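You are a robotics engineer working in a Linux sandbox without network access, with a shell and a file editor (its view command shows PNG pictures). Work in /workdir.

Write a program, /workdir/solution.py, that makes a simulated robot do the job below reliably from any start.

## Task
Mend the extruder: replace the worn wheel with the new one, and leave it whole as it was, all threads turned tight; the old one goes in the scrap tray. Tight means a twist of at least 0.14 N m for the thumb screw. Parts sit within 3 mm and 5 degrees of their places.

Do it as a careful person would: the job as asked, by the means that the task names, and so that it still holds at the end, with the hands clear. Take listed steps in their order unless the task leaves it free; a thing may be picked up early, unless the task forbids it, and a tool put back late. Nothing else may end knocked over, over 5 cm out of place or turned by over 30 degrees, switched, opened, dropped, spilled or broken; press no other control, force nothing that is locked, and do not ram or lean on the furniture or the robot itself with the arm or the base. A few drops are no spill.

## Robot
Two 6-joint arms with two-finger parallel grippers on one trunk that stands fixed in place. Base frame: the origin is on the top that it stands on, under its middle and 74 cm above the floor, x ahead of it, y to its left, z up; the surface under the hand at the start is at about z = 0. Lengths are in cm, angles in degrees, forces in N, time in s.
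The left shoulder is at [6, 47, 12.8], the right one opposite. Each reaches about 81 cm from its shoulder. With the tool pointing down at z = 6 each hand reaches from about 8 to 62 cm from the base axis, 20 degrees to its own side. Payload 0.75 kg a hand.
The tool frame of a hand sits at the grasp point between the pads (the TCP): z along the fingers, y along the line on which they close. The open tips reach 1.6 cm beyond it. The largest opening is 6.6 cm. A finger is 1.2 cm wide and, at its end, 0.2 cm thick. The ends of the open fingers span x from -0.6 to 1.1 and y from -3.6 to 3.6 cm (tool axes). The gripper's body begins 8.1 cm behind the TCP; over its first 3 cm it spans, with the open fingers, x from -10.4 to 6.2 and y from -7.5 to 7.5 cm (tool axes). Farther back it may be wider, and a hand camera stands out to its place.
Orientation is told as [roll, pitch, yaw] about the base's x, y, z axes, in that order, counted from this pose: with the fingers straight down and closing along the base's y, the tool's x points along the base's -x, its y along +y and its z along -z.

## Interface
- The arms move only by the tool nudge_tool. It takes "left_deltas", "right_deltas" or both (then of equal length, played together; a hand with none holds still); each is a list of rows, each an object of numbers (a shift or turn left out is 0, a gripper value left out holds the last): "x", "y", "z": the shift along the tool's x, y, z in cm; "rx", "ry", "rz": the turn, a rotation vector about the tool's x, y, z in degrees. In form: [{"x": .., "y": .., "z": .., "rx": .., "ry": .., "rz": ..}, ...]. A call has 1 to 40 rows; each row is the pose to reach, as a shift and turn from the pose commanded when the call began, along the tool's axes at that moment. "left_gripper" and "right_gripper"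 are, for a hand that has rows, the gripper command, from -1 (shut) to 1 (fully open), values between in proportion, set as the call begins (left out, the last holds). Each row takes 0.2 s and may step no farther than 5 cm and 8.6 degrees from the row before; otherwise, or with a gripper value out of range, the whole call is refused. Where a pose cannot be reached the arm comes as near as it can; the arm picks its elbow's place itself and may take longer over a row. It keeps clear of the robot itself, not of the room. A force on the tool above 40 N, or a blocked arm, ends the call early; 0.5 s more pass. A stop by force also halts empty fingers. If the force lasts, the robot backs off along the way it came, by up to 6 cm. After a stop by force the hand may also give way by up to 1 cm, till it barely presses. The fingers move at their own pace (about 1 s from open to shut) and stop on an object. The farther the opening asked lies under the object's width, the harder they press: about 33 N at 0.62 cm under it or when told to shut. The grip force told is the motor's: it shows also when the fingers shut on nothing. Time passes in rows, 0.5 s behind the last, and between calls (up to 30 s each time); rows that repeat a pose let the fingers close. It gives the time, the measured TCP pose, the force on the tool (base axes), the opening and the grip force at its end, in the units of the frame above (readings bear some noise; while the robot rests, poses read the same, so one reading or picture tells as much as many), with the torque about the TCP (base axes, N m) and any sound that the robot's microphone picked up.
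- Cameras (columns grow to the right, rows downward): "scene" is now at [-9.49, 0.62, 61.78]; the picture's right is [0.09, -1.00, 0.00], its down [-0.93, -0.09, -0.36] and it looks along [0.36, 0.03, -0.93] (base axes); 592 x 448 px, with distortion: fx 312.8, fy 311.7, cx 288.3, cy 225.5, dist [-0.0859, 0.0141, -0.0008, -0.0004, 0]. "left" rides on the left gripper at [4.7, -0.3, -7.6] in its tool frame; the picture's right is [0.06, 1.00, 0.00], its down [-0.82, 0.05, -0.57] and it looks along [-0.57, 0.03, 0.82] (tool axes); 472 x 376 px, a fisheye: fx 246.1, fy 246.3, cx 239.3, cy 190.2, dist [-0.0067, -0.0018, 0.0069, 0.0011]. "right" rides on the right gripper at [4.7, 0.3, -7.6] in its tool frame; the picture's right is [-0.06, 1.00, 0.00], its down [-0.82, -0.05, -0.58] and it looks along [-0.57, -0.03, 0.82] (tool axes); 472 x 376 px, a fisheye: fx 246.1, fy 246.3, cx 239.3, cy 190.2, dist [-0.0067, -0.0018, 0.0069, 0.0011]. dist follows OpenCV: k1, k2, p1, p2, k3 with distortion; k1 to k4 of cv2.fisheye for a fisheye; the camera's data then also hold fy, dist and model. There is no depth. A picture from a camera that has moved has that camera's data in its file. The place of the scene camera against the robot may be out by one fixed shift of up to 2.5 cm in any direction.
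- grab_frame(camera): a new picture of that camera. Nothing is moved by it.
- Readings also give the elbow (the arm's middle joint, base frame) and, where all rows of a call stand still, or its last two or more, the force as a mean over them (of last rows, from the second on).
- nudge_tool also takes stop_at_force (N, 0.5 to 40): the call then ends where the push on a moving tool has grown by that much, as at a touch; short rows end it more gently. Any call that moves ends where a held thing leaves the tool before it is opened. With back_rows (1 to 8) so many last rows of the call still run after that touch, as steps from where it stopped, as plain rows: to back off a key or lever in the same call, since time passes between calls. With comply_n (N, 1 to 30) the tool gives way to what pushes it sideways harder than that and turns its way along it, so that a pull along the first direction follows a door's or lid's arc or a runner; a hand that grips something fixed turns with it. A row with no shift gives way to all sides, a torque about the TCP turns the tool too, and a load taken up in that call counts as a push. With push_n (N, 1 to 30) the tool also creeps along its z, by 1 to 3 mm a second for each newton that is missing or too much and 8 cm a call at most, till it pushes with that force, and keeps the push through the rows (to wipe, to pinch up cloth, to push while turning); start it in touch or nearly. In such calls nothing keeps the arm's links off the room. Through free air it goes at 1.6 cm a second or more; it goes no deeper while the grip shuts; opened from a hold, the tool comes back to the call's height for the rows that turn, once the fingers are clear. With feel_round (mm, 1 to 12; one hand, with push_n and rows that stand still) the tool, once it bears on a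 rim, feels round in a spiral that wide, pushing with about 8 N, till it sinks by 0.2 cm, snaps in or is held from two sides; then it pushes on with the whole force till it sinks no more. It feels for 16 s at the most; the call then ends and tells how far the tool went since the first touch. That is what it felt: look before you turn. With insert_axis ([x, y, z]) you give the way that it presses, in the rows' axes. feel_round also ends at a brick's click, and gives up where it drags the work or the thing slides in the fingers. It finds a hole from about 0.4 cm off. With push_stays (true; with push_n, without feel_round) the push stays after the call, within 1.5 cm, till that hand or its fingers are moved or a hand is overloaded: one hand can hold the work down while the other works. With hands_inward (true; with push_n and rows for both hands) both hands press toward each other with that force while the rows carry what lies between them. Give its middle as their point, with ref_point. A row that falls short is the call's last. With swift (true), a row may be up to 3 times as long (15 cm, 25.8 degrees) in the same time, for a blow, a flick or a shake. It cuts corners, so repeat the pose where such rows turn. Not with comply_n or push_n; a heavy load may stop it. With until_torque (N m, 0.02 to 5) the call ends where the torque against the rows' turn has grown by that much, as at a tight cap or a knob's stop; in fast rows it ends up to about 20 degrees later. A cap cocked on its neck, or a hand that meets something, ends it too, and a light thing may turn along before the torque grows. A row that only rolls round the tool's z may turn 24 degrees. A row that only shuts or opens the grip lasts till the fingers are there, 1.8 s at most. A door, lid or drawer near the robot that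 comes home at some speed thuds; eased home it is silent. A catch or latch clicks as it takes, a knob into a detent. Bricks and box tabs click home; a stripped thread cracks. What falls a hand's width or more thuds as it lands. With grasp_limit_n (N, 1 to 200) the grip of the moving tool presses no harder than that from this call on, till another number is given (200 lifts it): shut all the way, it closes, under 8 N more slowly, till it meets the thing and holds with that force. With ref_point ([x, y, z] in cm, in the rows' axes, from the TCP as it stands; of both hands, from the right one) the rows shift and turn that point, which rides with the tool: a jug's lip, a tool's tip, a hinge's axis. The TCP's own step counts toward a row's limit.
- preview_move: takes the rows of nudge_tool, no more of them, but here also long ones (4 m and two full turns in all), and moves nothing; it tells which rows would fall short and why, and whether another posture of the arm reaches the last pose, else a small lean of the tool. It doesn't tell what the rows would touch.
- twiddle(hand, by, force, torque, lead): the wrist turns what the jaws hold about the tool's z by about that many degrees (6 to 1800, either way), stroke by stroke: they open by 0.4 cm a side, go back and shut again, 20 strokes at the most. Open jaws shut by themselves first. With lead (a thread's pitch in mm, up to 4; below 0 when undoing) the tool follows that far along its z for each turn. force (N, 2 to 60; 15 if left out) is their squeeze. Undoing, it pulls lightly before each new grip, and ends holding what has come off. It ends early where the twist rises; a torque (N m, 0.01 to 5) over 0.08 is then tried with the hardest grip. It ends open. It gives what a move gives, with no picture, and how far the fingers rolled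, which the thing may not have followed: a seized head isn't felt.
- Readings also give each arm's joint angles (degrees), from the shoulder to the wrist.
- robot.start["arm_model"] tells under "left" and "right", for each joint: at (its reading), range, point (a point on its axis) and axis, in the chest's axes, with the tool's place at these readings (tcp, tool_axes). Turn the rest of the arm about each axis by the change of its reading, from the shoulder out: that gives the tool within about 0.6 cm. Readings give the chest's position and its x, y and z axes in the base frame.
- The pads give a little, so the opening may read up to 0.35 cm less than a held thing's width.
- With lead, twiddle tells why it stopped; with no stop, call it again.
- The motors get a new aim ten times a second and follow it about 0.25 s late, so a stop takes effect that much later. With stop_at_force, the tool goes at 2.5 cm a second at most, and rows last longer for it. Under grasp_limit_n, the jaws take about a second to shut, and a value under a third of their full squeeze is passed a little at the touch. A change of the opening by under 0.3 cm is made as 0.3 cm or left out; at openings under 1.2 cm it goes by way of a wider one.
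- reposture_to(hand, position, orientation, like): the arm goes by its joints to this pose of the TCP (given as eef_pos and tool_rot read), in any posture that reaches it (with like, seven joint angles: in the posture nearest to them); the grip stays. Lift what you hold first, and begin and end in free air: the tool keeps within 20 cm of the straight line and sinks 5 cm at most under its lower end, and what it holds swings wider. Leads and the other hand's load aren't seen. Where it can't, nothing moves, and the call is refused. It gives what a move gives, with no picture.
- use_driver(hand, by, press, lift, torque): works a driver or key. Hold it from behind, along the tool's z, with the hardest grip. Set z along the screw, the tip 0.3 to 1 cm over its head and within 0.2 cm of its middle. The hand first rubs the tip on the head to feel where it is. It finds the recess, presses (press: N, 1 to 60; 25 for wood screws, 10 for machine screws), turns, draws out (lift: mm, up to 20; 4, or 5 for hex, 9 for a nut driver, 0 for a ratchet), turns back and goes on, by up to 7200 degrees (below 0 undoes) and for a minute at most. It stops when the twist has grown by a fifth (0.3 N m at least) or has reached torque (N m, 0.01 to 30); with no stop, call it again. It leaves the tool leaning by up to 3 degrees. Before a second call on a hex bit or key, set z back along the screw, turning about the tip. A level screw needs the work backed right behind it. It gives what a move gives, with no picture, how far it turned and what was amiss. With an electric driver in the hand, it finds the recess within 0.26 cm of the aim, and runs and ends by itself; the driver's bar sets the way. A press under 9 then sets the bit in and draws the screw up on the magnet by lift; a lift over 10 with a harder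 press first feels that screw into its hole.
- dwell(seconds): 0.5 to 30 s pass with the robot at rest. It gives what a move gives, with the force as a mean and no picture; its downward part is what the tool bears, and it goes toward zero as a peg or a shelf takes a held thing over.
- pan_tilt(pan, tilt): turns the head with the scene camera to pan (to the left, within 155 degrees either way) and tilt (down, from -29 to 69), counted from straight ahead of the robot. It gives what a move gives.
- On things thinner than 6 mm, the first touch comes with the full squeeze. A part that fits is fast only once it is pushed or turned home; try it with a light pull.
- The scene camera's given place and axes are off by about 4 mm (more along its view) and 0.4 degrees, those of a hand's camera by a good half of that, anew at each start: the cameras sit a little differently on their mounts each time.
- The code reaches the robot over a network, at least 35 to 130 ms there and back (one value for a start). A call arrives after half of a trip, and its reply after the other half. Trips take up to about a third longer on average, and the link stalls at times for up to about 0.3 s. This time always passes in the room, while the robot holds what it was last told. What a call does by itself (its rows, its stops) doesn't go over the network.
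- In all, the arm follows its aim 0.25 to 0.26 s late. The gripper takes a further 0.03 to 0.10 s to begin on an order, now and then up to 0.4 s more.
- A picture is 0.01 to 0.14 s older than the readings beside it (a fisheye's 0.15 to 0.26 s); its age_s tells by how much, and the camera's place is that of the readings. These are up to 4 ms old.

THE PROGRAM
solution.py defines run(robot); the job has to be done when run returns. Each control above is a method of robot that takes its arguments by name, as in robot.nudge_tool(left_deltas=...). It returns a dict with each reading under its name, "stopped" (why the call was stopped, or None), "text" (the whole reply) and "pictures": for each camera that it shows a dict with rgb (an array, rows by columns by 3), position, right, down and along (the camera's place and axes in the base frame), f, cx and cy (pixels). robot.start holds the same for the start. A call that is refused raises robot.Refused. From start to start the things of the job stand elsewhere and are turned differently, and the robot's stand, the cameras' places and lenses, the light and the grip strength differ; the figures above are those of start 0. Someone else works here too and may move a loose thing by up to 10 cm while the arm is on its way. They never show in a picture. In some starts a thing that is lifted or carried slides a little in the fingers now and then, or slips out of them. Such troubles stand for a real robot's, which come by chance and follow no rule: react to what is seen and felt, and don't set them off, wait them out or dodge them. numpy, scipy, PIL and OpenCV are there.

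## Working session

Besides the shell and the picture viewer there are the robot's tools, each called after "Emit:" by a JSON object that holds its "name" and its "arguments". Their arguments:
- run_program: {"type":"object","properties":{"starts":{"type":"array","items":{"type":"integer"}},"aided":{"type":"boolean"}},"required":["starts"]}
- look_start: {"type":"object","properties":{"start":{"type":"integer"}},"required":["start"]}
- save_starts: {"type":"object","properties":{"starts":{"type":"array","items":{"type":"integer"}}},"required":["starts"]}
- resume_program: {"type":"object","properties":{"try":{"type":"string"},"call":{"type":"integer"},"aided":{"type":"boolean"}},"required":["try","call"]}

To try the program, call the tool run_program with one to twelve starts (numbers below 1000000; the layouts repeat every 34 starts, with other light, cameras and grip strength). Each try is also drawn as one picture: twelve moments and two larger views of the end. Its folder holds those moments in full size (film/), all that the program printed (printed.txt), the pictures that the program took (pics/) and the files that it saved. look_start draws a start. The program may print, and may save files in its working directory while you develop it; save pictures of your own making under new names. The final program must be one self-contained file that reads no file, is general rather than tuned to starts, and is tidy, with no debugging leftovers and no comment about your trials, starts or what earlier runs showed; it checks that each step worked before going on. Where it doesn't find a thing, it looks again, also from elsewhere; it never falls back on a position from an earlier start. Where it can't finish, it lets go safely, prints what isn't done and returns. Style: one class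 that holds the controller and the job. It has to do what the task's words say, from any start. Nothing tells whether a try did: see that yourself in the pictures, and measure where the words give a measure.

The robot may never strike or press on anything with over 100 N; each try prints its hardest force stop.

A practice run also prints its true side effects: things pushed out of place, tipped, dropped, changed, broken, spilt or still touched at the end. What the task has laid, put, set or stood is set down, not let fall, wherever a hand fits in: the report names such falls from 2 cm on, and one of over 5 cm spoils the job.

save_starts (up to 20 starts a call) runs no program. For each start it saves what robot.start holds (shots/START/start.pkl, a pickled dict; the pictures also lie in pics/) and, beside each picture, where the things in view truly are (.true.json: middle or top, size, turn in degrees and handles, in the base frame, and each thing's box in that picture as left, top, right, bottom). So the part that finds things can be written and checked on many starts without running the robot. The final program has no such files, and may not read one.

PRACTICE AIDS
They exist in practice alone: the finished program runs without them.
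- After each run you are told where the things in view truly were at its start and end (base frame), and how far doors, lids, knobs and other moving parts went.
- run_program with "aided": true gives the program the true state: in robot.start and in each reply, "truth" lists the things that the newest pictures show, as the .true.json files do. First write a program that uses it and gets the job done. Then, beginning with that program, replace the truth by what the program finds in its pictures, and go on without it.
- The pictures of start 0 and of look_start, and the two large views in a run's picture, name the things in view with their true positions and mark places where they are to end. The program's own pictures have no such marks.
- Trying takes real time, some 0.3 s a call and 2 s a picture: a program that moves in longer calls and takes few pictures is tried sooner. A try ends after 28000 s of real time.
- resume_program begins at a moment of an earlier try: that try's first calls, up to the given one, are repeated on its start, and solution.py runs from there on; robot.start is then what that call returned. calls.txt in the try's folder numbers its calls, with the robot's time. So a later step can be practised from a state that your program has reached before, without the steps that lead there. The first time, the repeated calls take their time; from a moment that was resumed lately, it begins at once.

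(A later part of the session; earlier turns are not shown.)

Emit:
{"name": "run_program", "arguments": {"starts": [108,109,110,111,112,113,114,115,116,118], "aided": true}}

```text
start 108: the program ran to its end; ended at 880 s after 765 calls; force stops 0; side effects: none; picture: runs/040_start108/film.png
truly, at the start (base frame, cm): new wheel middle [20.8, -8.6, 0.8], turned -151.0 degrees; reduction gear middle [12.0, -6.0, 7.8], turned -90.0 degrees; extruder bridge middle [12.0, -6.0, 9.1], turned -90.0 degrees; thumb screw middle [12.0, -1.4, 9.6], turned -90.0 degrees; thumb screw middle [12.0, -10.6, 9.6], turned -90.0 degrees; scrap top [12.0, 14.0, 0.4], turned -90.0 degrees; leaflet middle [42.1, -32.0, 13.3], turned 90.0 degrees; leaflet middle [35.8, 25.7, 13.3], turned -98.0 degrees; scrap tray middle [12.0, 14.0, 1.3], turned -90.0 degrees; thumb nut middle [64.0, -34.5, 0.7], turned 90.0 degrees; thumb nut middle [64.0, -29.5, 0.7], turned 90.0 degrees; thumb nut middle [64.0, -24.5, 0.7], turned 90.0 degrees; screw block middle [18.0, -24.0, 0.9], turned -90.0 degrees; ring roller middle [69.5, -34.0, 0.7], turned 90.0 degrees; ring roller middle [69.5, -29.5, 0.7], turned 90.0 degrees; ring roller middle [69.5, -25.0, 0.7], turned 90.0 degrees
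truly, at the end (base frame, cm): new wheel middle [12.0, -6.0, 6.2], turned -77.0 degrees; reduction gear middle [12.0, -6.0, 7.8], turned 137.0 degrees; extruder bridge middle [12.0, -6.0, 9.1], turned -90.0 degrees; thumb screw middle [12.0, -1.4, 9.6], turned -83.0 degrees; thumb screw middle [12.0, -10.6, 9.6], turned 169.0 degrees; worn wheel middle [11.9, 13.2, 1.2], turned -95.0 degrees; scrap top [12.0, 14.0, 0.4], turned -90.0 degrees; leaflet middle [42.1, -32.0, 13.3], turned 90.0 degrees; screw block middle [18.0, -23.8, 0.9], turned -89.0 degrees; leaflet middle [35.8, 25.7, 13.3], turned -98.0 degrees
The extruder is mended.

start 109: the program ran to its end; ended at 994 s after 821 calls; force stops 0; side effects: none; picture: runs/040_start109/film.png
truly, at the start (base frame, cm): new wheel middle [17.5, -0.9, 0.8], turned -166.0 degrees; reduction gear middle [12.0, -6.0, 7.8], turned -90.0 degrees; extruder bridge middle [12.0, -6.0, 9.1], turned -90.0 degrees; thumb screw middle [12.0, -1.4, 9.6], turned -90.0 degrees; thumb screw middle [12.0, -10.6, 9.6], turned -90.0 degrees; scrap top [12.0, 14.0, 0.4], turned -90.0 degrees; leaflet middle [36.7, 16.5, 13.3], turned -86.0 degrees; leaflet middle [42.1, -32.0, 13.3], turned 90.0 degrees; screw block middle [18.0, -24.0, 0.9], turned -90.0 degrees; scrap tray middle [12.0, 14.0, 1.3], turned -90.0 degrees; thumb nut middle [64.0, -29.5, 0.7], turned 90.0 degrees
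truly, at the end (base frame, cm): new wheel middle [12.0, -6.0, 6.2], turned 89.0 degrees; reduction gear middle [12.0, -6.0, 7.8], turned -90.0 degrees; extruder bridge middle [12.0, -6.0, 9.1], turned -90.0 degrees; thumb screw middle [12.0, -1.4, 9.6], turned 124.0 degrees; thumb screw middle [12.0, -10.6, 9.6], turned 133.0 degrees; worn wheel middle [11.9, 12.4, 1.2], turned -90.0 degrees; scrap top [11.9, 13.7, 0.4], turned -90.0 degrees; leaflet middle [42.1, -32.0, 13.3], turned 90.0 degrees; screw block middle [18.2, -23.7, 0.9], turned -90.0 degrees; leaflet middle [36.7, 16.5, 13.3], turned -86.0 degrees
fit the left screw: the left screw does not go down to its seat
fit the left screw: the left screw does not go down to its seat
fit the left screw: the left screw does not go down to its seat
The extruder is mended.

start 110: the program ran to its end; ended at 866 s after 724 calls; force stops 0; side effects: none; picture: runs/040_start110/film.png
truly, at the start (base frame, cm): new wheel middle [17.6, 4.0, 0.8], turned 151.0 degrees; reduction gear middle [12.0, -6.0, 7.8], turned -90.0 degrees; extruder bridge middle [12.0, -6.0, 9.1], turned -90.0 degrees; thumb screw middle [12.0, -1.4, 9.6], turned -90.0 degrees; thumb screw middle [12.0, -10.6, 9.6], turned -90.0 degrees; scrap top [12.0, 14.0, 0.4], turned -90.0 degrees; leaflet middle [35.8, 25.0, 13.3], turned -92.0 degrees; leaflet middle [42.1, -32.0, 13.3], turned 90.0 degrees; screw block middle [18.0, -24.0, 0.9], turned -90.0 degrees; scrap tray middle [12.0, 14.0, 1.3], turned -90.0 degrees; belt pulley middle [60.0, 9.0, 0.8], turned 90.0 degrees; thumb nut middle [64.0, -24.5, 0.7], turned 90.0 degrees; thumb nut middle [64.0, -29.5, 0.7], turned 90.0 degrees
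truly, at the end (base frame, cm): new wheel middle [12.0, -6.0, 6.2], turned 47.0 degrees; reduction gear middle [12.0, -6.0, 7.8], turned -90.0 degrees; extruder bridge middle [12.0, -6.0, 9.1], turned -91.0 degrees; thumb screw middle [12.0, -1.4, 9.6], turned 110.0 degrees; thumb screw middle [12.0, -10.6, 9.6], turned 135.0 degrees; worn wheel middle [12.1, 14.8, 1.2], turned -85.0 degrees; scrap top [12.0, 13.9, 0.4], turned -90.0 degrees; screw block middle [18.0, -24.1, 0.9], turned -90.0 degrees; leaflet middle [42.1, -32.0, 13.3], turned 90.0 degrees; leaflet middle [35.8, 25.0, 13.3], turned -92.0 degrees
The extruder is mended.

start 111: the program ran to its end; ended at 805 s after 700 calls; force stops 0; side effects: none; picture: runs/040_start111/film.png
truly, at the start (base frame, cm): new wheel middle [-0.2, -11.3, 0.8], turned -153.0 degrees; reduction gear middle [12.0, -6.0, 7.8], turned -90.0 degrees; extruder bridge middle [12.0, -6.0, 9.1], turned -90.0 degrees; thumb screw middle [12.0, -1.4, 9.6], turned -90.0 degrees; thumb screw middle [12.0, -10.6, 9.6], turned -90.0 degrees; scrap top [12.0, 14.0, 0.4], turned -90.0 degrees; leaflet middle [42.1, -32.0, 13.3], turned 90.0 degrees; leaflet middle [31.7, 24.0, 13.3], turned -88.0 degrees; scrap tray middle [12.0, 14.0, 1.3], turned -90.0 degrees; screw block middle [18.0, -24.0, 0.9], turned -90.0 degrees; thumb nut middle [64.0, -29.5, 0.7], turned 90.0 degrees; thumb nut middle [64.0, -34.5, 0.7], turned 90.0 degrees; thumb nut middle [64.0, -24.5, 0.7], turned 90.0 degrees
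truly, at the end (base frame, cm): reduction gear middle [12.0, -6.0, 7.8], turned -91.0 degrees; extruder bridge middle [12.0, -6.0, 9.1], turned -89.0 degrees; thumb screw middle [12.0, -1.4, 9.6], turned 134.0 degrees; thumb screw middle [12.0, -10.6, 9.6], turned 128.0 degrees; worn wheel middle [12.1, 15.1, 1.2], turned -90.0 degrees; scrap top [12.0, 14.2, 0.4], turned -90.0 degrees; leaflet middle [42.1, -32.0, 13.3], turned 90.0 degrees; screw block middle [18.3, -23.4, 0.9], turned -90.0 degrees; leaflet middle [31.7, 24.0, 13.3], turned -88.0 degrees
The extruder is mended.

start 112: the program ran to its end; ended at 892 s after 788 calls; force stops 0; side effects: none; picture: runs/040_start112/film.png
truly, at the start (base frame, cm): new wheel middle [23.3, -10.0, 0.8], turned -116.0 degrees; reduction gear middle [12.0, -6.0, 7.8], turned -90.0 degrees; extruder bridge middle [12.0, -6.0, 9.1], turned -90.0 degrees; thumb screw middle [12.0, -1.4, 9.6], turned -90.0 degrees; thumb screw middle [12.0, -10.6, 9.6], turned -90.0 degrees; scrap top [12.0, 14.0, 0.4], turned -90.0 degrees; leaflet middle [42.1, -32.0, 13.3], turned 90.0 degrees; leaflet middle [40.9, 22.5, 13.3], turned -95.0 degrees; screw block middle [18.0, -24.0, 0.9], turned -90.0 degrees; scrap tray middle [12.0, 14.0, 1.3], turned -90.0 degrees; thumb nut middle [64.0, -34.5, 0.7], turned 90.0 degrees; thick ball bearing middle [66.5, -18.5, 0.4], turned 90.0 degrees
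truly, at the end (base frame, cm): new wheel middle [12.0, -6.0, 6.2], turned -117.0 degrees; reduction gear middle [12.0, -6.0, 7.8], turned -91.0 degrees; extruder bridge middle [12.0, -6.0, 9.1], turned -90.0 degrees; thumb screw middle [12.0, -1.4, 9.6], turned -22.0 degrees; thumb screw middle [12.0, -10.6, 9.6], turned 126.0 degrees; worn wheel middle [12.1, 12.5, 1.2], turned -88.0 degrees; scrap top [11.9, 13.6, 0.4], turned -90.0 degrees; leaflet middle [42.1, -32.0, 13.3], turned 90.0 degrees; screw block middle [17.9, -23.9, 0.9], turned -91.0 degrees; leaflet middle [40.9, 22.5, 13.3], turned -95.0 degrees
The extruder is mended.

start 113: the program ran to its end; ended at 892 s after 724 calls; force stops 0; side effects: none; picture: runs/040_start113/film.png
truly, at the start (base frame, cm): new wheel middle [19.7, -11.0, 0.8], turned -100.0 degrees; reduction gear middle [12.0, -6.0, 7.8], turned -90.0 degrees; extruder bridge middle [12.0, -6.0, 9.1], turned -90.0 degrees; thumb screw middle [12.0, -1.4, 9.6], turned -90.0 degrees; thumb screw middle [12.0, -10.6, 9.6], turned -90.0 degrees; scrap top [12.0, 14.0, 0.4], turned -90.0 degrees; leaflet middle [42.1, -32.0, 13.3], turned 90.0 degrees; leaflet middle [37.9, 25.7, 13.3], turned -88.0 degrees; screw block middle [18.0, -24.0, 0.9], turned -90.0 degrees
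truly, at the end (base frame, cm): reduction gear middle [12.0, -6.0, 7.8], turned -90.0 degrees; extruder bridge middle [12.0, -6.0, 9.1], turned -90.0 degrees; thumb screw middle [12.0, -1.4, 9.6], turned 133.0 degrees; thumb screw middle [12.0, -10.6, 9.6], turned 120.0 degrees; worn wheel middle [12.0, 15.0, 1.2], turned -90.0 degrees; scrap top [11.9, 13.9, 0.4], turned -90.0 degrees; leaflet middle [37.9, 25.7, 13.3], turned -88.0 degrees; leaflet middle [42.1, -32.0, 13.3], turned 90.0 degrees; screw block middle [18.0, -24.1, 0.9], turned -91.0 degrees
The extruder is mended.

start 114: the program ran to its end; ended at 1396 s after 1236 calls; force stops 0; side effects: none; picture: runs/040_start114/film.png
truly, at the start (base frame, cm): new wheel middle [17.7, 2.5, 0.8], turned -179.0 degrees; reduction gear middle [12.0, -6.0, 7.8], turned -90.0 degrees; extruder bridge middle [12.0, -6.0, 9.1], turned -90.0 degrees; thumb screw middle [12.0, -1.4, 9.6], turned -90.0 degrees; thumb screw middle [12.0, -10.6, 9.6], turned -90.0 degrees; scrap top [12.0, 14.0, 0.4], turned -90.0 degrees; leaflet middle [37.4, 16.5, 13.3], turned -71.0 degrees; leaflet middle [42.1, -32.0, 13.3], turned 90.0 degrees; screw block middle [18.0, -24.0, 0.9], turned -90.0 degrees; scrap tray middle [12.0, 14.0, 1.3], turned -90.0 degrees; thumb nut middle [64.0, -24.5, 0.7], turned 90.0 degrees; thick ball bearing middle [66.5, -18.5, 0.4], turned 90.0 degrees
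truly, at the end (base frame, cm): new wheel middle [12.0, -6.0, 6.2], turned -164.0 degrees; reduction gear middle [12.0, -6.0, 7.8], turned -89.0 degrees; extruder bridge middle [12.0, -6.0, 9.1], turned -90.0 degrees; thumb screw middle [12.0, -1.4, 9.6], turned -37.0 degrees; thumb screw middle [12.0, -10.6, 9.6], turned 152.0 degrees; worn wheel middle [11.8, 12.2, 1.2], turned -91.0 degrees; scrap top [12.0, 13.6, 0.4], turned -90.0 degrees; leaflet middle [42.1, -32.0, 13.3], turned 90.0 degrees; screw block middle [18.0, -25.3, 0.9], turned -94.0 degrees; leaflet middle [37.4, 16.5, 13.3], turned -71.0 degrees
take out the right screw: the right screw does not go into its place
fit the right screw: the right screw lies otherwise than it seemed
fit the right screw: the right screw lies otherwise than it seemed
The extruder is mended.

start 115: the program ran to its end; ended at 904 s after 746 calls; force stops 0; side effects: none; picture: runs/040_start115/film.png
truly, at the start (base frame, cm): new wheel middle [19.5, 5.7, 0.8], turned -22.0 degrees; reduction gear middle [12.0, -6.0, 7.8], turned -90.0 degrees; extruder bridge middle [12.0, -6.0, 9.1], turned -90.0 degrees; thumb screw middle [12.0, -1.4, 9.6], turned -90.0 degrees; thumb screw middle [12.0, -10.6, 9.6], turned -90.0 degrees; scrap top [12.0, 14.0, 0.4], turned -90.0 degrees; leaflet middle [39.2, 14.6, 13.3], turned -91.0 degrees; leaflet middle [42.1, -32.0, 13.3], turned 90.0 degrees; screw block middle [18.0, -24.0, 0.9], turned -90.0 degrees; scrap tray middle [12.0, 14.0, 1.3], turned -90.0 degrees
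truly, at the end (base frame, cm): new wheel middle [12.0, -6.0, 6.2], turned -21.0 degrees; reduction gear middle [12.0, -6.0, 7.8], turned -79.0 degrees; extruder bridge middle [12.0, -6.0, 9.1], turned -90.0 degrees; thumb screw middle [12.0, -1.4, 9.6], turned 115.0 degrees; thumb screw middle [12.0, -10.6, 9.6], turned 135.0 degrees; worn wheel middle [12.2, 12.8, 1.2], turned -91.0 degrees; scrap top [12.0, 13.9, 0.4], turned -90.0 degrees; screw block middle [18.1, -24.2, 0.9], turned -91.0 degrees; leaflet middle [42.1, -32.0, 13.3], turned 90.0 degrees; leaflet middle [39.2, 14.6, 13.3], turned -91.0 degrees
take off the gear: stopped in row 3 (right hand): the held thing left the tool; the commanded pose is now the measured one
fit the bridge: the bridge is not where it was
The extruder is mended.

start 116: the program ran to its end; ended at 823 s after 715 calls; force stops 0; side effects: none; picture: runs/040_start116/film.png
truly, at the start (base frame, cm): new wheel middle [19.4, 2.2, 0.8], turned -148.0 degrees; reduction gear middle [12.0, -6.0, 7.8], turned -90.0 degrees; extruder bridge middle [12.0, -6.0, 9.1], turned -90.0 degrees; thumb screw middle [12.0, -1.4, 9.6], turned -90.0 degrees; thumb screw middle [12.0, -10.6, 9.6], turned -90.0 degrees; scrap top [12.0, 14.0, 0.4], turned -90.0 degrees; leaflet middle [37.0, 20.6, 13.3], turned -99.0 degrees; leaflet middle [42.1, -32.0, 13.3], turned 90.0 degrees; screw block middle [18.0, -24.0, 0.9], turned -90.0 degrees; scrap tray middle [12.0, 14.0, 1.3], turned -90.0 degrees
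truly, at the end (base frame, cm): new wheel middle [12.0, -6.0, 6.2], turned 94.0 degrees; reduction gear middle [12.0, -6.0, 7.8], turned -91.0 degrees; extruder bridge middle [12.0, -6.0, 9.1], turned -90.0 degrees; thumb screw middle [12.0, -1.4, 9.6], turned 116.0 degrees; thumb screw middle [12.0, -10.6, 9.6], turned 127.0 degrees; worn wheel middle [12.2, 12.5, 1.2], turned -91.0 degrees; scrap top [12.0, 14.0, 0.4], turned -90.0 degrees; leaflet middle [42.1, -32.0, 13.3], turned 90.0 degrees; screw block middle [18.2, -23.4, 0.9], turned -90.0 degrees; leaflet middle [37.0, 20.6, 13.3], turned -99.0 degrees
fit the new wheel: the new wheel is not where it was
The extruder is mended.

start 118: the program ran to its end; ended at 798 s after 679 calls; force stops 0; side effects: none; picture: runs/040_start118/film.png
truly, at the start (base frame, cm): new wheel middle [28.3, -1.4, 0.8], turned -118.0 degrees; reduction gear middle [12.0, -6.0, 7.8], turned -90.0 degrees; extruder bridge middle [12.0, -6.0, 9.1], turned -90.0 degrees; thumb screw middle [12.0, -1.4, 9.6], turned -90.0 degrees; thumb screw middle [12.0, -10.6, 9.6], turned -90.0 degrees; scrap top [12.0, 14.0, 0.4], turned -90.0 degrees; leaflet middle [42.1, -32.0, 13.3], turned 90.0 degrees; leaflet middle [35.4, 23.7, 13.3], turned -80.0 degrees; scrap tray middle [12.0, 14.0, 1.3], turned -90.0 degrees; screw block middle [18.0, -24.0, 0.9], turned -90.0 degrees; thumb nut middle [64.0, -29.5, 0.7], turned 90.0 degrees; thumb nut middle [64.0, -34.5, 0.7], turned 90.0 degrees; thumb nut middle [64.0, -24.5, 0.7], turned 90.0 degrees; thick ball bearing middle [66.5, -18.5, 0.4], turned 90.0 degrees; ring roller middle [69.5, -29.5, 0.7], turned 90.0 degrees; ring roller middle [69.5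, -34.0, 0.7], turned 90.0 degrees
truly, at the end (base frame, cm): new wheel middle [12.0, -6.0, 6.2], turned -115.0 degrees; reduction gear middle [12.0, -6.0, 7.8], turned -79.0 degrees; extruder bridge middle [12.0, -6.0, 9.1], turned -90.0 degrees; thumb screw middle [12.0, -1.4, 9.6], turned -48.0 degrees; thumb screw middle [12.0, -10.6, 9.6], turned 133.0 degrees; worn wheel middle [11.7, 12.4, 1.2], turned -90.0 degrees; scrap top [11.9, 13.8, 0.4], turned -90.0 degrees; leaflet middle [42.1, -32.0, 13.3], turned 90.0 degrees; screw block middle [18.0, -23.8, 0.9], turned -90.0 degrees; leaflet middle [37.4, 24.2, 13.3], turned -75.0 degrees
fit the new wheel: the new wheel is not where it was
The extruder is mended.
```

```bash
cd /workdir; ls; ls dev; ls runs | tail -30; wc -l dev/*.py
```

```text
dev
dev_A_backup
pics
runs
shots
solution.py
start0
__pycache__
ba.py
base.py
build.py
ctl.py
dbg.py
devkit.py
draw.py
io_.py
kin.py
mont.py
part_arm.py
part_find.py
part_job.py
part_vision.py
plot.py
safe_029.py
showlog.py
snap
t1.py
t10.py
t11.py
t12.py
t13.py
t2.py
t3.py
t4.py
t5.py
t6.py
t7.py
t8.py
t9.py
usewrap.sh
vis.py
wrap.py
037_start2
037_start4
037_start5
037_start7
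037_start8
038_start13
038_start14
038_start15
038_start17
038_start18
038_start2
038_start4
038_start5
039_start100
039_start101
039_start102
039_start103
039_start104
039_start106
039_start107
040_start108
040_start109
040_start110
040_start111
040_start112
040_start113
040_start114
040_start115
040_start116
040_start118
    37 dev/ba.py
    38 dev/base.py
     7 dev/build.py
    52 dev/ctl.py
    28 dev/dbg.py
    25 dev/devkit.py
    11 dev/draw.py
     6 dev/io_.py
    21 dev/kin.py
    18 dev/mont.py
   134 dev/part_arm.py
    56 dev/part_find.py
   911 dev/part_job.py
   328 dev/part_vision.py
    13 dev/plot.py
  1050 dev/safe_029.py
     8 dev/showlog.py
    40 dev/t1.py
    15 dev/t10.py
    20 dev/t11.py
    19 dev/t12.py
    12 dev/t13.py
    12 dev/t2.py
    15 dev/t3.py
    11 dev/t4.py
    22 dev/t5.py
    12 dev/t6.py
    45 dev/t7.py
     9 dev/t8.py
    19 dev/t9.py
   255 dev/vis.py
   124 dev/wrap.py
  3373 total
```

```bash
cd /workdir; cat dev/part_job.py | sed -n 1,470p
```

```text
from part_find import *

# ---------------------------------------------------------------- the things and the robot

POST, HOLE, TIP = 4.6, 2.4, 9.2
BODY = [prism(0, 0, 4.5, 7.0, 0.05, 0, 0.7, "wood"), prism(0, 0, 2.914, 5.62, 0.6, 4.55, 5.4, "yellow"),
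        prism(0, 0, 2.2, 5.2, 0.3, 0.7, 4.55), prism(0, 0, 4.3, 1.35, 0.1, 5.4, 6.6), rod(0, 0, 0.27, 5.4, 9.25),
        rod(0, POST, 0.6, 5.4, 8.7), rod(0, -POST, 0.6, 5.4, 8.7), hole(0, POST, 0.27, 8.7), hole(0, -POST, 0.27, 8.7)]
WHOLE = [*BODY[:2], prism(0, 0, 1.2, 5.6, 0.6, 8.7, 9.5, "purple"), *BODY[2:], rod(0, 0, 2.4, 7.0, 7.6),
         rod(0, POST, 1.1, 9.5, 11.3), rod(0, -POST, 1.1, 9.5, 11.3)]
WHEEL = [rod(0, 0, 0.72, 0.08, 1.52, "brass"), hole(0, 0, 0.3, 1.52)]
WORN = [rod(0, 0, 0.72, 0.08, 1.52, "dull")]
WHEEL_IN_HAND = [rod(0, 0, 0.72, 0.08, 1.52, "dark")]
GEAR = [rod(0, 0, 2.39, 0, 0.6, "white"), rod(0, 0, 0.9, 0.6, 1.6), hole(0, 0, 0.3, 1.6)]
BRIDGE = [prism(0, 0, 1.2, 5.6, 0.6, 0, 0.8, "purple"), *(hole(0, y, 0.3, 0.8) for y in (0, POST, -POST))]
SCREW = [rod(0, 0, radius, foot, top, "steel") for radius, foot, top in
         ((0.95, 1.5, 2.55), (0.48, 1.2, 1.5), (0.22, 0, 1.2), (0.95, 1.5, 1.5), (0.95, 2.55, 2.55))]
TRAY = [prism(0, 0, 4.5, 6.0, 1.0, 0, 2.5, "red")]
BLOCK = [prism(0, 0, 2.222, 4.622, 0.45, 1.8, 1.8, "pine"), prism(0, 0, 2.2, 4.6, 0.43, 0, 1.8),
         hole(0, HOLE, 0.28, 1.8), hole(0, -HOLE, 0.28, 1.8)]
MAST = [rod(0, 0, 4.7, 0, 6.2), rod(0, 0, 3.2, 6.2, 12.5)] + [rod(3 - 0.37 * z, 0, 2.6, z, z + 4) for z in range(12, 52, 4)]

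TRAVEL = 16.0
SCREW_GRIP = 11.6
GIVE = 0.015
WRIST, WRIST_BACK, EASY_REACH = 160.0, 20.0, (20.0, 51.0)
PICK_LEAN = 40
SLACK = np.array([(-0.2, -2.75, -1.0, -0.4, -0.5, -0.4), (0.2, 0.3, 0.4, 0.4, 0.5, 0.4)])
SURE_SLACK = np.array([(9, -2.0, -0.55, 9, -0.2, 9), (-9, -0.25, 0.1, -9, 0.2, -9)])
SAG = np.array([0, -0.9, -0.2, 0, 0, 0])
JOINT_STEP = np.array([0.03, 0.12, 0.06, 0.06, 0.06, 0.15])
PECKS = 0.12 * np.array([(0, 0), (0, 0), (0, -1), (0, 1), (1, 0), (-1, 0), (0, -2), (0, 2), (0, -3), (0, 3)])


def thing(name, model, score=0.3, tilts=(0,), **grasp):
    """Something of the job: its frame is its pose, or None if unknown; tilts are the ways it can rest."""
    return SimpleNamespace(name=name, model=model, score=score, tilts=tilts, frame=None, tilt=0,
                           socket=None, last_socket=None, lost=False, **grasp)


def socket(host, y, seat, mouth):
    """A place on a host where a part engages at the mouth's height and rests at the seat's."""
    return SimpleNamespace(host=host, y=y, seat=seat, mouth=mouth)


def place_in(socket, height=None):
    return socket.host.frame @ level((0, socket.y, socket.seat if height is None else height))


def lowest(part, frame):
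    return min(carry(frame, rims(solid))[:, 2].min() for solid in part.model)


def resting(part, tilt):
    """A part's pose on the top with its body over the origin, tipped toward y."""
    frame = pose(turn=(-tilt, 0, 0)) @ pose((0, 0, -(part.model[0].foot + part.model[0].top) / 2))
    return raised(frame, -lowest(part, frame)) if tilt else np.eye(4)


def ground(part):
    """The level pose on the top under a part that lies there."""
    return part.frame @ inv(resting(part, part.tilt))


def hand_points(opening):
    """Points on the fingers, their rail, the camera and the bracket opposite, in the tool frame."""
    inner = opening / 2
    slices = [(-0.1, 0.9, inner, inner + 0.2, 1.5), (-0.7, 1.2, inner, inner + 1.1, 0),
              (-1.4, 1.5, inner, inner + 2.4, -2), (-1.6, 1.6, inner, inner + 3, -4), (-1.6, 1.6, inner, inner + 3, -6),
              (-2.5, 2.5, 0, 7.5, -8.1), (-2.5, 2.5, 0, 7.5, -11), (3, 6.2, 0, 1.5, -6.5), (3, 6.2, 0, 1.5, -10),
              (-10.4, -4, 0, 2.8, -8.1), (-10.4, -4, 0, 2.8, -14)]
    return np.array([(x, side * y, z) for x0, x1, y0, y1, z in slices for side in (1, -1)
                     for x in np.linspace(x0, x1, int((x1 - x0) / 2.5) + 2)
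                     for y in np.linspace(y0, y1, int((y1 - y0) / 2.5) + 2)])


def tip_height(tool):
    return carry(tool, finger_corners(0, 0))[:, 2].min()


def hold(part, lean=0.0):
    """The tool's pose in the frame of a part that it grips, leaning about the line of its pads."""
    return level((0, 0, part.height), 90) @ DOWN @ pose(turn=(0, lean, 0)) @ pose((-0.3, 0, -1.1))


def hold_on_top(part, tilt, lean):
    """The same for a part that rests on the top, with the lean from the upright and the fingertips clear."""
    rest = resting(part, tilt)
    tool = rest @ hold(part, lean - tilt)
    return inv(rest) @ raised(tool, max(0.2 - tip_height(tool), 0) * bool(tilt))


def squared(part, in_hand):
    """A part's pose in the tool frame once the pads have squared it up between them."""
    axis, waist = in_hand[:3, 2], carry(in_hand, part.height * UP)
    return pose(waist * (1, 0, 1), np.degrees(np.cross(axis, axis * (1, 0, 1)))) @ pose(-waist) @ in_hand


class Mender:
    """Drives the right arm by its camera and does the job."""

    def __init__(self, robot):
        self.robot, self.now = robot, robot.start
        self.arm = robot.start["arm_model"]["right"]
        self.shoulder = np.array(self.arm["point"][0][:2])
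        self.aim = self.read()
        self.error, self.head_shift = np.zeros(6), np.zeros(3)
        self.mount = self.room = self.held = self.in_hand = None
        self.scrapped = False
        self.extruder = thing("extruder", BODY)
        self.tray, self.block = thing("tray", TRAY, 0.5), thing("screw block", BLOCK, 0.5)
        self.bridge = thing("bridge", BRIDGE, home=socket(self.extruder, 0, 8.7, TIP), width=2.27, opening=3.8, height=0.65)
        self.gear = thing("gear", GEAR, home=socket(self.extruder, 0, 7.0, TIP), width=1.67, opening=3.2, height=1.3)
        self.worn, self.wheel = (thing(name, model, score, (0, 90), home=socket(self.extruder, 0, 5.4, TIP),
                                       width=1.33, opening=2.4, height=1.1)
                                 for name, model, score in (("worn wheel", WORN, 0.45), ("new wheel", WHEEL, 0.3)))
        self.screws = [thing(name, SCREW, 0.4, (0, 63, 90, 180), home=socket(self.extruder, side * POST, 8.6, 9.5),
                             stand=socket(self.block, -side * HOLE, 0.6, 1.8),
                             width=1.85, opening=3.2, height=2.0, turned=1500)
                       for name, side in (("right screw", -1), ("left screw", 1))]
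        self.things = [self.extruder, self.tray, self.block, self.bridge, self.gear, self.worn, self.wheel, *self.screws]

    # ------------------------------------------------------------ readings

    def call(self, name, **arguments):
        reply = getattr(self.robot, name)(**arguments)
        if "right_eef_pos" in reply:
            self.now = reply
        return reply

    def read(self, hand="right"):
        """The tool's pose as the motors tell it."""
        frame = pose(self.now[hand + "_eef_pos"])
        frame[:3, :3] = Rotation.from_euler("xyz", self.now[hand + "_tool_rot"], degrees=True).as_matrix()
        return frame @ DOWN

    def jacobian(self):
        frame, lines = np.eye(4), []
        for at, angle, point, axis in zip(self.arm["at"], self.now["right_joint angles"],
                                          np.array(self.arm["point"]), np.array(self.arm["axis"])):
            if axis.any():
                lines.append((carry(frame, point), frame[:3, :3] @ axis))
                frame = frame @ pose(point, axis * (angle - at)) @ pose(-point)
        tcp = carry(frame, self.arm["tcp"])
        return np.array([np.r_[np.radians(np.cross(axis, tcp - point)), axis] for point, axis in lines]).T

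    def tool(self):
        """The tool's true pose: the reading, put right by the joints' errors."""
        return moved(self.read(), self.jacobian() @ self.error)

    def load(self):
        """The pose of the part in the hand."""
        return self.tool() @ self.in_hand

    def width(self):
        return self.now["right_gripper_width"]

    def wrist(self):
        return self.now["right_joint angles"][-1]

    def force(self):
        return np.array(self.now.get("right_mean force", self.now["right_contact_force"]))

    def bearing(self, frame):
        """The direction in which the arm points when the tool has this pose."""
        x, y = carry(frame, (0, 0, -WRIST_BACK))[:2] - self.shoulder
        return np.degrees(np.arctan2(y, x))

    def slack(self):
        """How far each joint's command is ahead of the joint."""
        return lsq_linear(self.jacobian(), gap(self.aim, self.read()), SLACK).x

    # ------------------------------------------------------------ moves

    @staticmethod
    def rows(path):
        return [dict(zip(("x", "y", "z", "rx", "ry", "rz"), np.r_[p[:3, 3], turn_of(p)].tolist())) for p in path]

    def path(self, aim, pace):
        """Rows that lead straight to an aim, rolling the way that keeps the wrist within its range."""
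        change = inv(self.aim) @ aim
        wrist = self.wrist() + self.bearing(aim) - self.bearing(self.aim)
        return line(change, wrap(wrist + yaw_of(change)) - wrist, pace)

    def play(self, path, opening=None):
        """Runs rows; a stop or the loss of the held part is trouble."""
        options = {} if opening is None else dict(right_gripper=float(np.clip(opening / 3.3 - 1, -1, 1)))
        while path:
            head, path = path[:40], path[40:]
            stopped = self.call("nudge_tool", right_deltas=self.rows(head), **options)["stopped"]
            self.aim = self.read() if stopped else self.aim @ head[-1]
            if stopped:
                raise RuntimeError(stopped)
            if self.held and not self.holds(self.held):
                raise RuntimeError(f"the {self.held.name} has left the fingers")
            path = [inv(head[-1]) @ p for p in path]

    def steer(self, aim, pace=3.0, opening=None):
        path = self.path(aim, pace)
        self.play(path + path[-1:], opening)

    def aim_for(self, goal):
        return moved(goal, self.jacobian() @ (SAG - self.error))

    def go(self, goal, opening=None):
        """A move through free air; it ends within about a centimetre of the goal."""
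        self.steer(self.aim_for(goal), opening=opening)
        self.aim = moved(self.read(), self.jacobian() @ self.slack())
        if np.linalg.norm(gap(goal, self.tool())[:3]) > 4:
            raise RuntimeError("the arm fell short")

    def step(self, goal):
        """A short move that takes up the slack of the joints that have to turn back."""
        jacobian, slack, change = self.jacobian(), self.slack(), gap(goal, self.tool())
        wanted = np.linalg.solve(jacobian, change)
        taken = np.where(wanted > 0, np.maximum(SURE_SLACK[1] - slack, 0), np.minimum(SURE_SLACK[0] - slack, 0))
        taken[np.abs(wanted) < JOINT_STEP] = 0
        self.steer(moved(self.aim, change + jacobian @ taken), pace=1.5)

    def settle(self, goal, tolerance=0.07, tries=5):
        for _ in range(tries):
            if (np.abs(gap(goal, self.tool())) < tolerance * np.array([1, 1, 2, 10, 10, 10])).all():
                return
            self.step(goal)

    def press(self, goal_at, floor, limit=5.0):
        """Steps down the line of poses goal_at(height) till it is held up or at the floor. Gives the height."""
        stalls, height = 0, self.tool()[2, 3] - goal_at(0)[2, 3]
        while height > floor and stalls < 3 and self.force()[2] < (limit if stalls else limit + 3):
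            stride = 0.15 if self.force()[2] > 4.5 else 0.3
            self.step(goal_at(height - stride))
            before, height = height, self.tool()[2, 3] - goal_at(0)[2, 3]
            stalls = stalls + 1 if height > before - 0.4 * stride else 0
        return height

    def roll(self, angle, sink=0.0, about=0.0):
        """Rolls the hand clockwise about a line along the fingers, `about` cm ahead of their middle."""
        n, axis = int(abs(angle) / 20) + 1, pose((about, 0, 0))
        self.play([axis @ level(sink * s * UP, angle * s) @ inv(axis) for s in np.arange(1, n + 1) / n])

    def grip(self, opening):
        self.play([np.eye(4)], opening)

    def holds(self, part):
        return abs(self.width() - part.width) < 0.35

    def rise(self, height=TRAVEL):
        if self.tool()[2, 3] < height - 1.5:
            self.go(raised(self.tool(), height - self.tool()[2, 3]))

    def over(self, goal, height=TRAVEL, opening=None):
        """Goes over a pose. The hand turns upright over the extruder, where it has room on all sides."""
        goal = raised(goal, height - goal[2, 3])
        self.rise()
        if abs(wrap(yaw_of(goal) - yaw_of(self.tool()))) > 10:
            for frame in (self.tool(), goal):
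                self.go(level(carry(self.extruder.frame, height * UP), yaw_of(frame)) @ DOWN)
        self.go(goal, opening)

    def park(self):
        """Takes the right hand up and out of the head camera's way."""
        self.rise(24)
        self.go(level((*self.shoulder + (14, 9), 30), 90) @ DOWN)

    def park_left(self):
        """Takes the left hand up, leaning so that its wrist stays in reach, and then aside."""
        start, shoulder = self.read("left"), np.array(self.robot.start["arm_model"]["left"]["point"][0])
        if start[1, 3] > shoulder[1] - 8:
            return
        axis = np.cross(start[:3, 3] - shoulder, UP)
        up = moved(start, np.r_[max(35 - start[2, 3], 0) * UP, 25 * axis / np.linalg.norm(axis)])
        for goal in (up, level((shoulder[0] + 24, shoulder[1], 35)) @ DOWN):
            change = inv(self.read("left")) @ goal
            self.call("nudge_tool", left_deltas=self.rows(line(change, yaw_of(change), 3.0)))
        if self.read("left")[1, 3] < shoulder[1] - 8:
            raise RuntimeError("the left hand does not go aside")

    # ------------------------------------------------------------ looking

    def calibrate(self):
        """Finds the hand camera's place on the gripper from the fingers' outline."""
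        mounts = []
        for opening in (6.6, 4.6, 2.6):
            self.play([np.eye(4)] * 3, opening)
            view = develop(self.call("grab_frame", camera="right")["pictures"]["right"])
            given = inv(view.camera) @ self.read()
            found = fit(view, finger_model(self.width()), given, given, (0.4, 0.4, 0.4, 0, 0, 0), 16)
            if found.share > 0.6:
                mounts.append(inv(found.frame))
        if not mounts:
            raise RuntimeError("the fingers' outline is not clear")
        self.mount = np.mean(mounts, axis=0)

    def look(self):
        view = develop(self.call("grab_frame", camera="right")["pictures"]["right"])
        mask_fingers(view, self.mount, self.width())
        view.camera = self.tool() @ self.mount
        self.take_stock()
        return view

    def take_stock(self):
        """Brings up to date the poses of the parts in the hand and in sockets."""
        for item in self.things:
            if item is self.held or item.socket:
                item.frame = self.load() if item is self.held else place_in(item.socket)

    def look_from_head(self, pan=0.0):
        self.call("pan_tilt", pan=pan, tilt=68.0)
        self.call("dwell", seconds=0.5)
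        view = develop(self.call("grab_frame", camera="scene")["pictures"]["scene"])
        view.camera = pose(self.head_shift) @ view.camera
        return view

    def solids(self, *without):
        """The shapes and poses of all that is known to stand about."""
        return [(t.model, t.frame) for t in self.things if t.frame is not None and t not in without] + [(MAST, np.eye(4))]

    def in_sight(self, view, margin, *without):
        """The map of the places on the top that nothing known hides."""
        points = np.insert(GRID, 2, 0.5, axis=2)[::2, ::2]
        covered = sum(hidden(carry(inv(frame), points.reshape(-1, 3)), carry(inv(frame), view.camera[:3, 3]), model, margin)
                      for model, frame in self.solids(*without))
        return cv2.resize(np.float32(covered == 0).reshape(points.shape[:2]), GRID.shape[1::-1])

    def refine(self, view, item, spread, search, pivot=None, model=None):
        """Fits a thing's outline near its known pose; the spread is along and about the pivot's axes."""
        local = inv(view.camera)
        found = fit(view, model or item.model, local @ item.frame, local @ (item.frame if pivot is None else pivot),
                    spread, search, [(other, local @ frame) for other, frame in self.solids(item)[:-1]])
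        found.frame = view.camera @ found.frame
        return found

    def orient(self, host):
        """Looks at the extruder, whose outline tells the joints' errors, or at the block, which may have shifted."""
        view, loose = self.look(), host is self.block
        spread, pivot = ((1, 1, 1, 0, 0, 4), None) if loose else ((1, 1, 1, 3, 3, 3), self.tool())
        found = self.refine(view, host, spread, 10, pivot)
        if found.share < 0.85:
            found = max(found, self.refine(view, host, spread, 30, pivot), key=lambda other: other.count)
        if found.share < 0.55 or found.count < 30:
            host.lost = loose
            raise RuntimeError(f"the outline of the {host.name} is not clear")
        if loose:
            host.frame = found.frame
            self.take_stock()
        else:
            self.align(view, host, found)
        if self.held in self.screws and not loose:
            self.align(view, self.bridge, self.refine(view, self.bridge, (0.2, 0.2, 0, 0, 0, 1), 8))
        return view

    def align(self, view, item, found):
        """Takes the joints' errors from where a thing of known pose is found."""
        if found.share >= 0.55:
            view.camera = item.frame @ inv(found.frame) @ view.camera
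            self.error = np.linalg.solve(self.jacobian(), gap(view.camera @ inv(self.mount), self.read()))
            self.take_stock()

    def recognise(self, view, part, tilts, yaws):
        """Takes the rest pose near its last that a small part matches best. Gives False if none does."""
        poses = [(tilt, ground(part) @ level(0, yaw) @ resting(part, tilt))
                 for tilt in tilts for yaw in (yaws if tilt % 180 else [0])]
        score, frame, tilt = max(((*match(view, part.model, frame), tilt) for tilt, frame in poses),
                                 key=lambda found: found[0] + 0.02 * (found[2] == 0))
        if score > 0.7:
            part.frame, part.tilt = frame, tilt
        return score > 0.7

    def follow(self, part, search=16):
        """Looks again at a part on the top."""
        view, tilt = self.look(), part.tilt
        if tilt % 180:
            self.recognise(view, part, [np.sign(tilt) * t for t in part.tilts if t % 180], range(-9, 10, 3))
            if part.tilt != tilt:
                raise RuntimeError(f"the {part.name} lies otherwise than it seemed")
            return
        found = self.refine(view, part, (0.7, 0.7, 0, 0, 0, 4 * (part is self.bridge)), search, ground(part))
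        if found.count < 8 or np.linalg.norm(gap(found.frame, part.frame)[:3]) > 1.5:
            part.lost = True
            raise RuntimeError(f"the {part.name} is not where it was")
        part.frame = found.frame

    def outlooks(self):
        """Views of the top from ever more places."""
        yield self.look()
        for yaw in (90, 180, 0, -80):
            self.over(level(self.extruder.frame[:3, 3], yaw) @ DOWN, 22)
            yield self.look()
        self.park()
        yield self.look_from_head()
        for x, y, yaw in ((2, -24, 90), (20, -24, 90), (20, -8, 0), (10, 6, 90), (4, -14, 160)):
            self.over(level((x, y, 0), yaw) @ DOWN, 26)
            yield self.look()

    def sight(self, view, item, within=np.inf):
        """Looks for a thing on the top in one view; it keeps the turn that is nearest to the last."""
        known = self.extruder.frame if item.frame is None else ground(item)
        near = (np.linalg.norm(GRID - known[:2, 3], axis=2) < within) & (np.linalg.norm(GRID - self.shoulder, axis=2) < 72)
        found = spot(view, item.model[:1], self.in_sight(view, 0.2, item) * (self.room > 1) * near)
        if found.score > item.score:
            yaw = yaw_of(known)
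            if item.model[0].radius < item.model[0].half_y:
                yaw += wrap(yaw_of(found.frame) - yaw, 180)
            item.frame = level(found.frame[:3, 3], yaw) @ resting(item, item.tilt)
        return found.score > item.score

    def study(self, part):
        """Looks straight down on a small part to tell how it lies. Gives False if it is not there."""
        poses = [(height + abs(yaw - 90) / 30, level((*part.frame[:2, 3], height), yaw) @ DOWN @ pose((-4, 0, 0)))
                 for yaw in range(-90, 270, 30) for height in (7, 10, 13)]
        goal = self.choose([(cost, [goal], goal) for cost, goal in poses], part.opening, part)
        self.over(goal, opening=part.opening)
        self.go(goal)
        view, part.tilt = self.look(), 0
        if not (self.sight(view, part, 3) and self.recognise(view, part, part.tilts, range(0, 360, 10))):
            return False
        if part in self.screws and part.tilt % 180 == 0:
            middle = project(view, carry(inv(view.camera), (*part.frame[:2, 3], 2)))[0]
            part.tilt = 180 * int(cv2.getRectSubPix(view.maps["dark"], (17, 17), middle).std() > 0.11)
            part.frame = level((*part.frame[:2, 3], 0)) @ resting(part, part.tilt)
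        return True

    def in_tray(self):
        """Looks whether the worn wheel lies in the tray."""
        x, y = np.abs(carry(inv(self.tray.frame), np.insert(GRID, 2, 0, axis=2)).T[:2].transpose(0, 2, 1))
        self.scrapped = spot(self.look(), WORN, (x < 4) & (y < 5.5), "red").score > 0.4
        return self.scrapped

    def locate(self, item):
        """Finds a thing that has fallen or been moved. One that is nowhere on the top may be in its socket."""
        item.last_socket, item.socket = item.socket or item.last_socket, None
        item.frame, item.tilt, item.lost = item.frame if item is self.block else None, 0, False
        self.rise()
        for view in self.outlooks():
            if item is self.worn and self.in_tray():
                return
            if self.sight(view, item) and (len(item.tilts) == 1 or self.study(item)):
                return
            item.tilt = 0
        if item.last_socket is None:
            item.lost = True
            raise RuntimeError(f"the {item.name} is not to be seen")
        item.socket = item.last_socket

    # ------------------------------------------------------------ planning

    def clearance(self, points, *without):
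        """How far points lie from the nearest thing."""
        cells = np.clip(np.int32((points[:, :2] - GRID[0, 0]) / CELL), 0, np.array(self.room.shape) - 1)
        least = self.room[tuple(cells.T)]
        for model, frame in self.solids(*without):
            x, y, z = carry(inv(frame), points).T
            for solid in model:
                least = np.minimum(least, np.maximum(plan_distance(solid, x, y), np.maximum(z - solid.top, solid.foot - z)))
        return least

    def crowding(self, goal, hand, *without):
        """How much nearer to things than is good the hand comes at a pose and on the way to it."""
        inward = (self.extruder.frame[:3, 3] - goal[:3, 3]) * (0.5, 0.5, 1) + TRAVEL * UP
        way = np.vstack([carry(goal, hand) + shift for shift in (0, 3 * UP, 7 * UP, 12 * UP, inward)])
        return max(1.5 - self.clearance(way, *without).min(), -5 * way[:, 2].min(), 0)

    def strain(self, goal):
        """How far the wrist would lie outside the arm's easy reach and roll."""
        reach = np.linalg.norm(carry(goal, -WRIST_BACK * UP)[:2] - self.shoulder)
        return abs(reach - np.clip(reach, *EASY_REACH)) + max(abs(wrap(self.bearing(goal) - yaw_of(goal))) - WRIST + 10, 0)

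    def in_reach(self, goal):
        above = self.path(self.aim_for(raised(goal, TRAVEL - goal[2, 3])), 6.0)[::-3][::-1]
        low = inv(self.aim) @ self.aim_for(raised(goal, -0.8))
```

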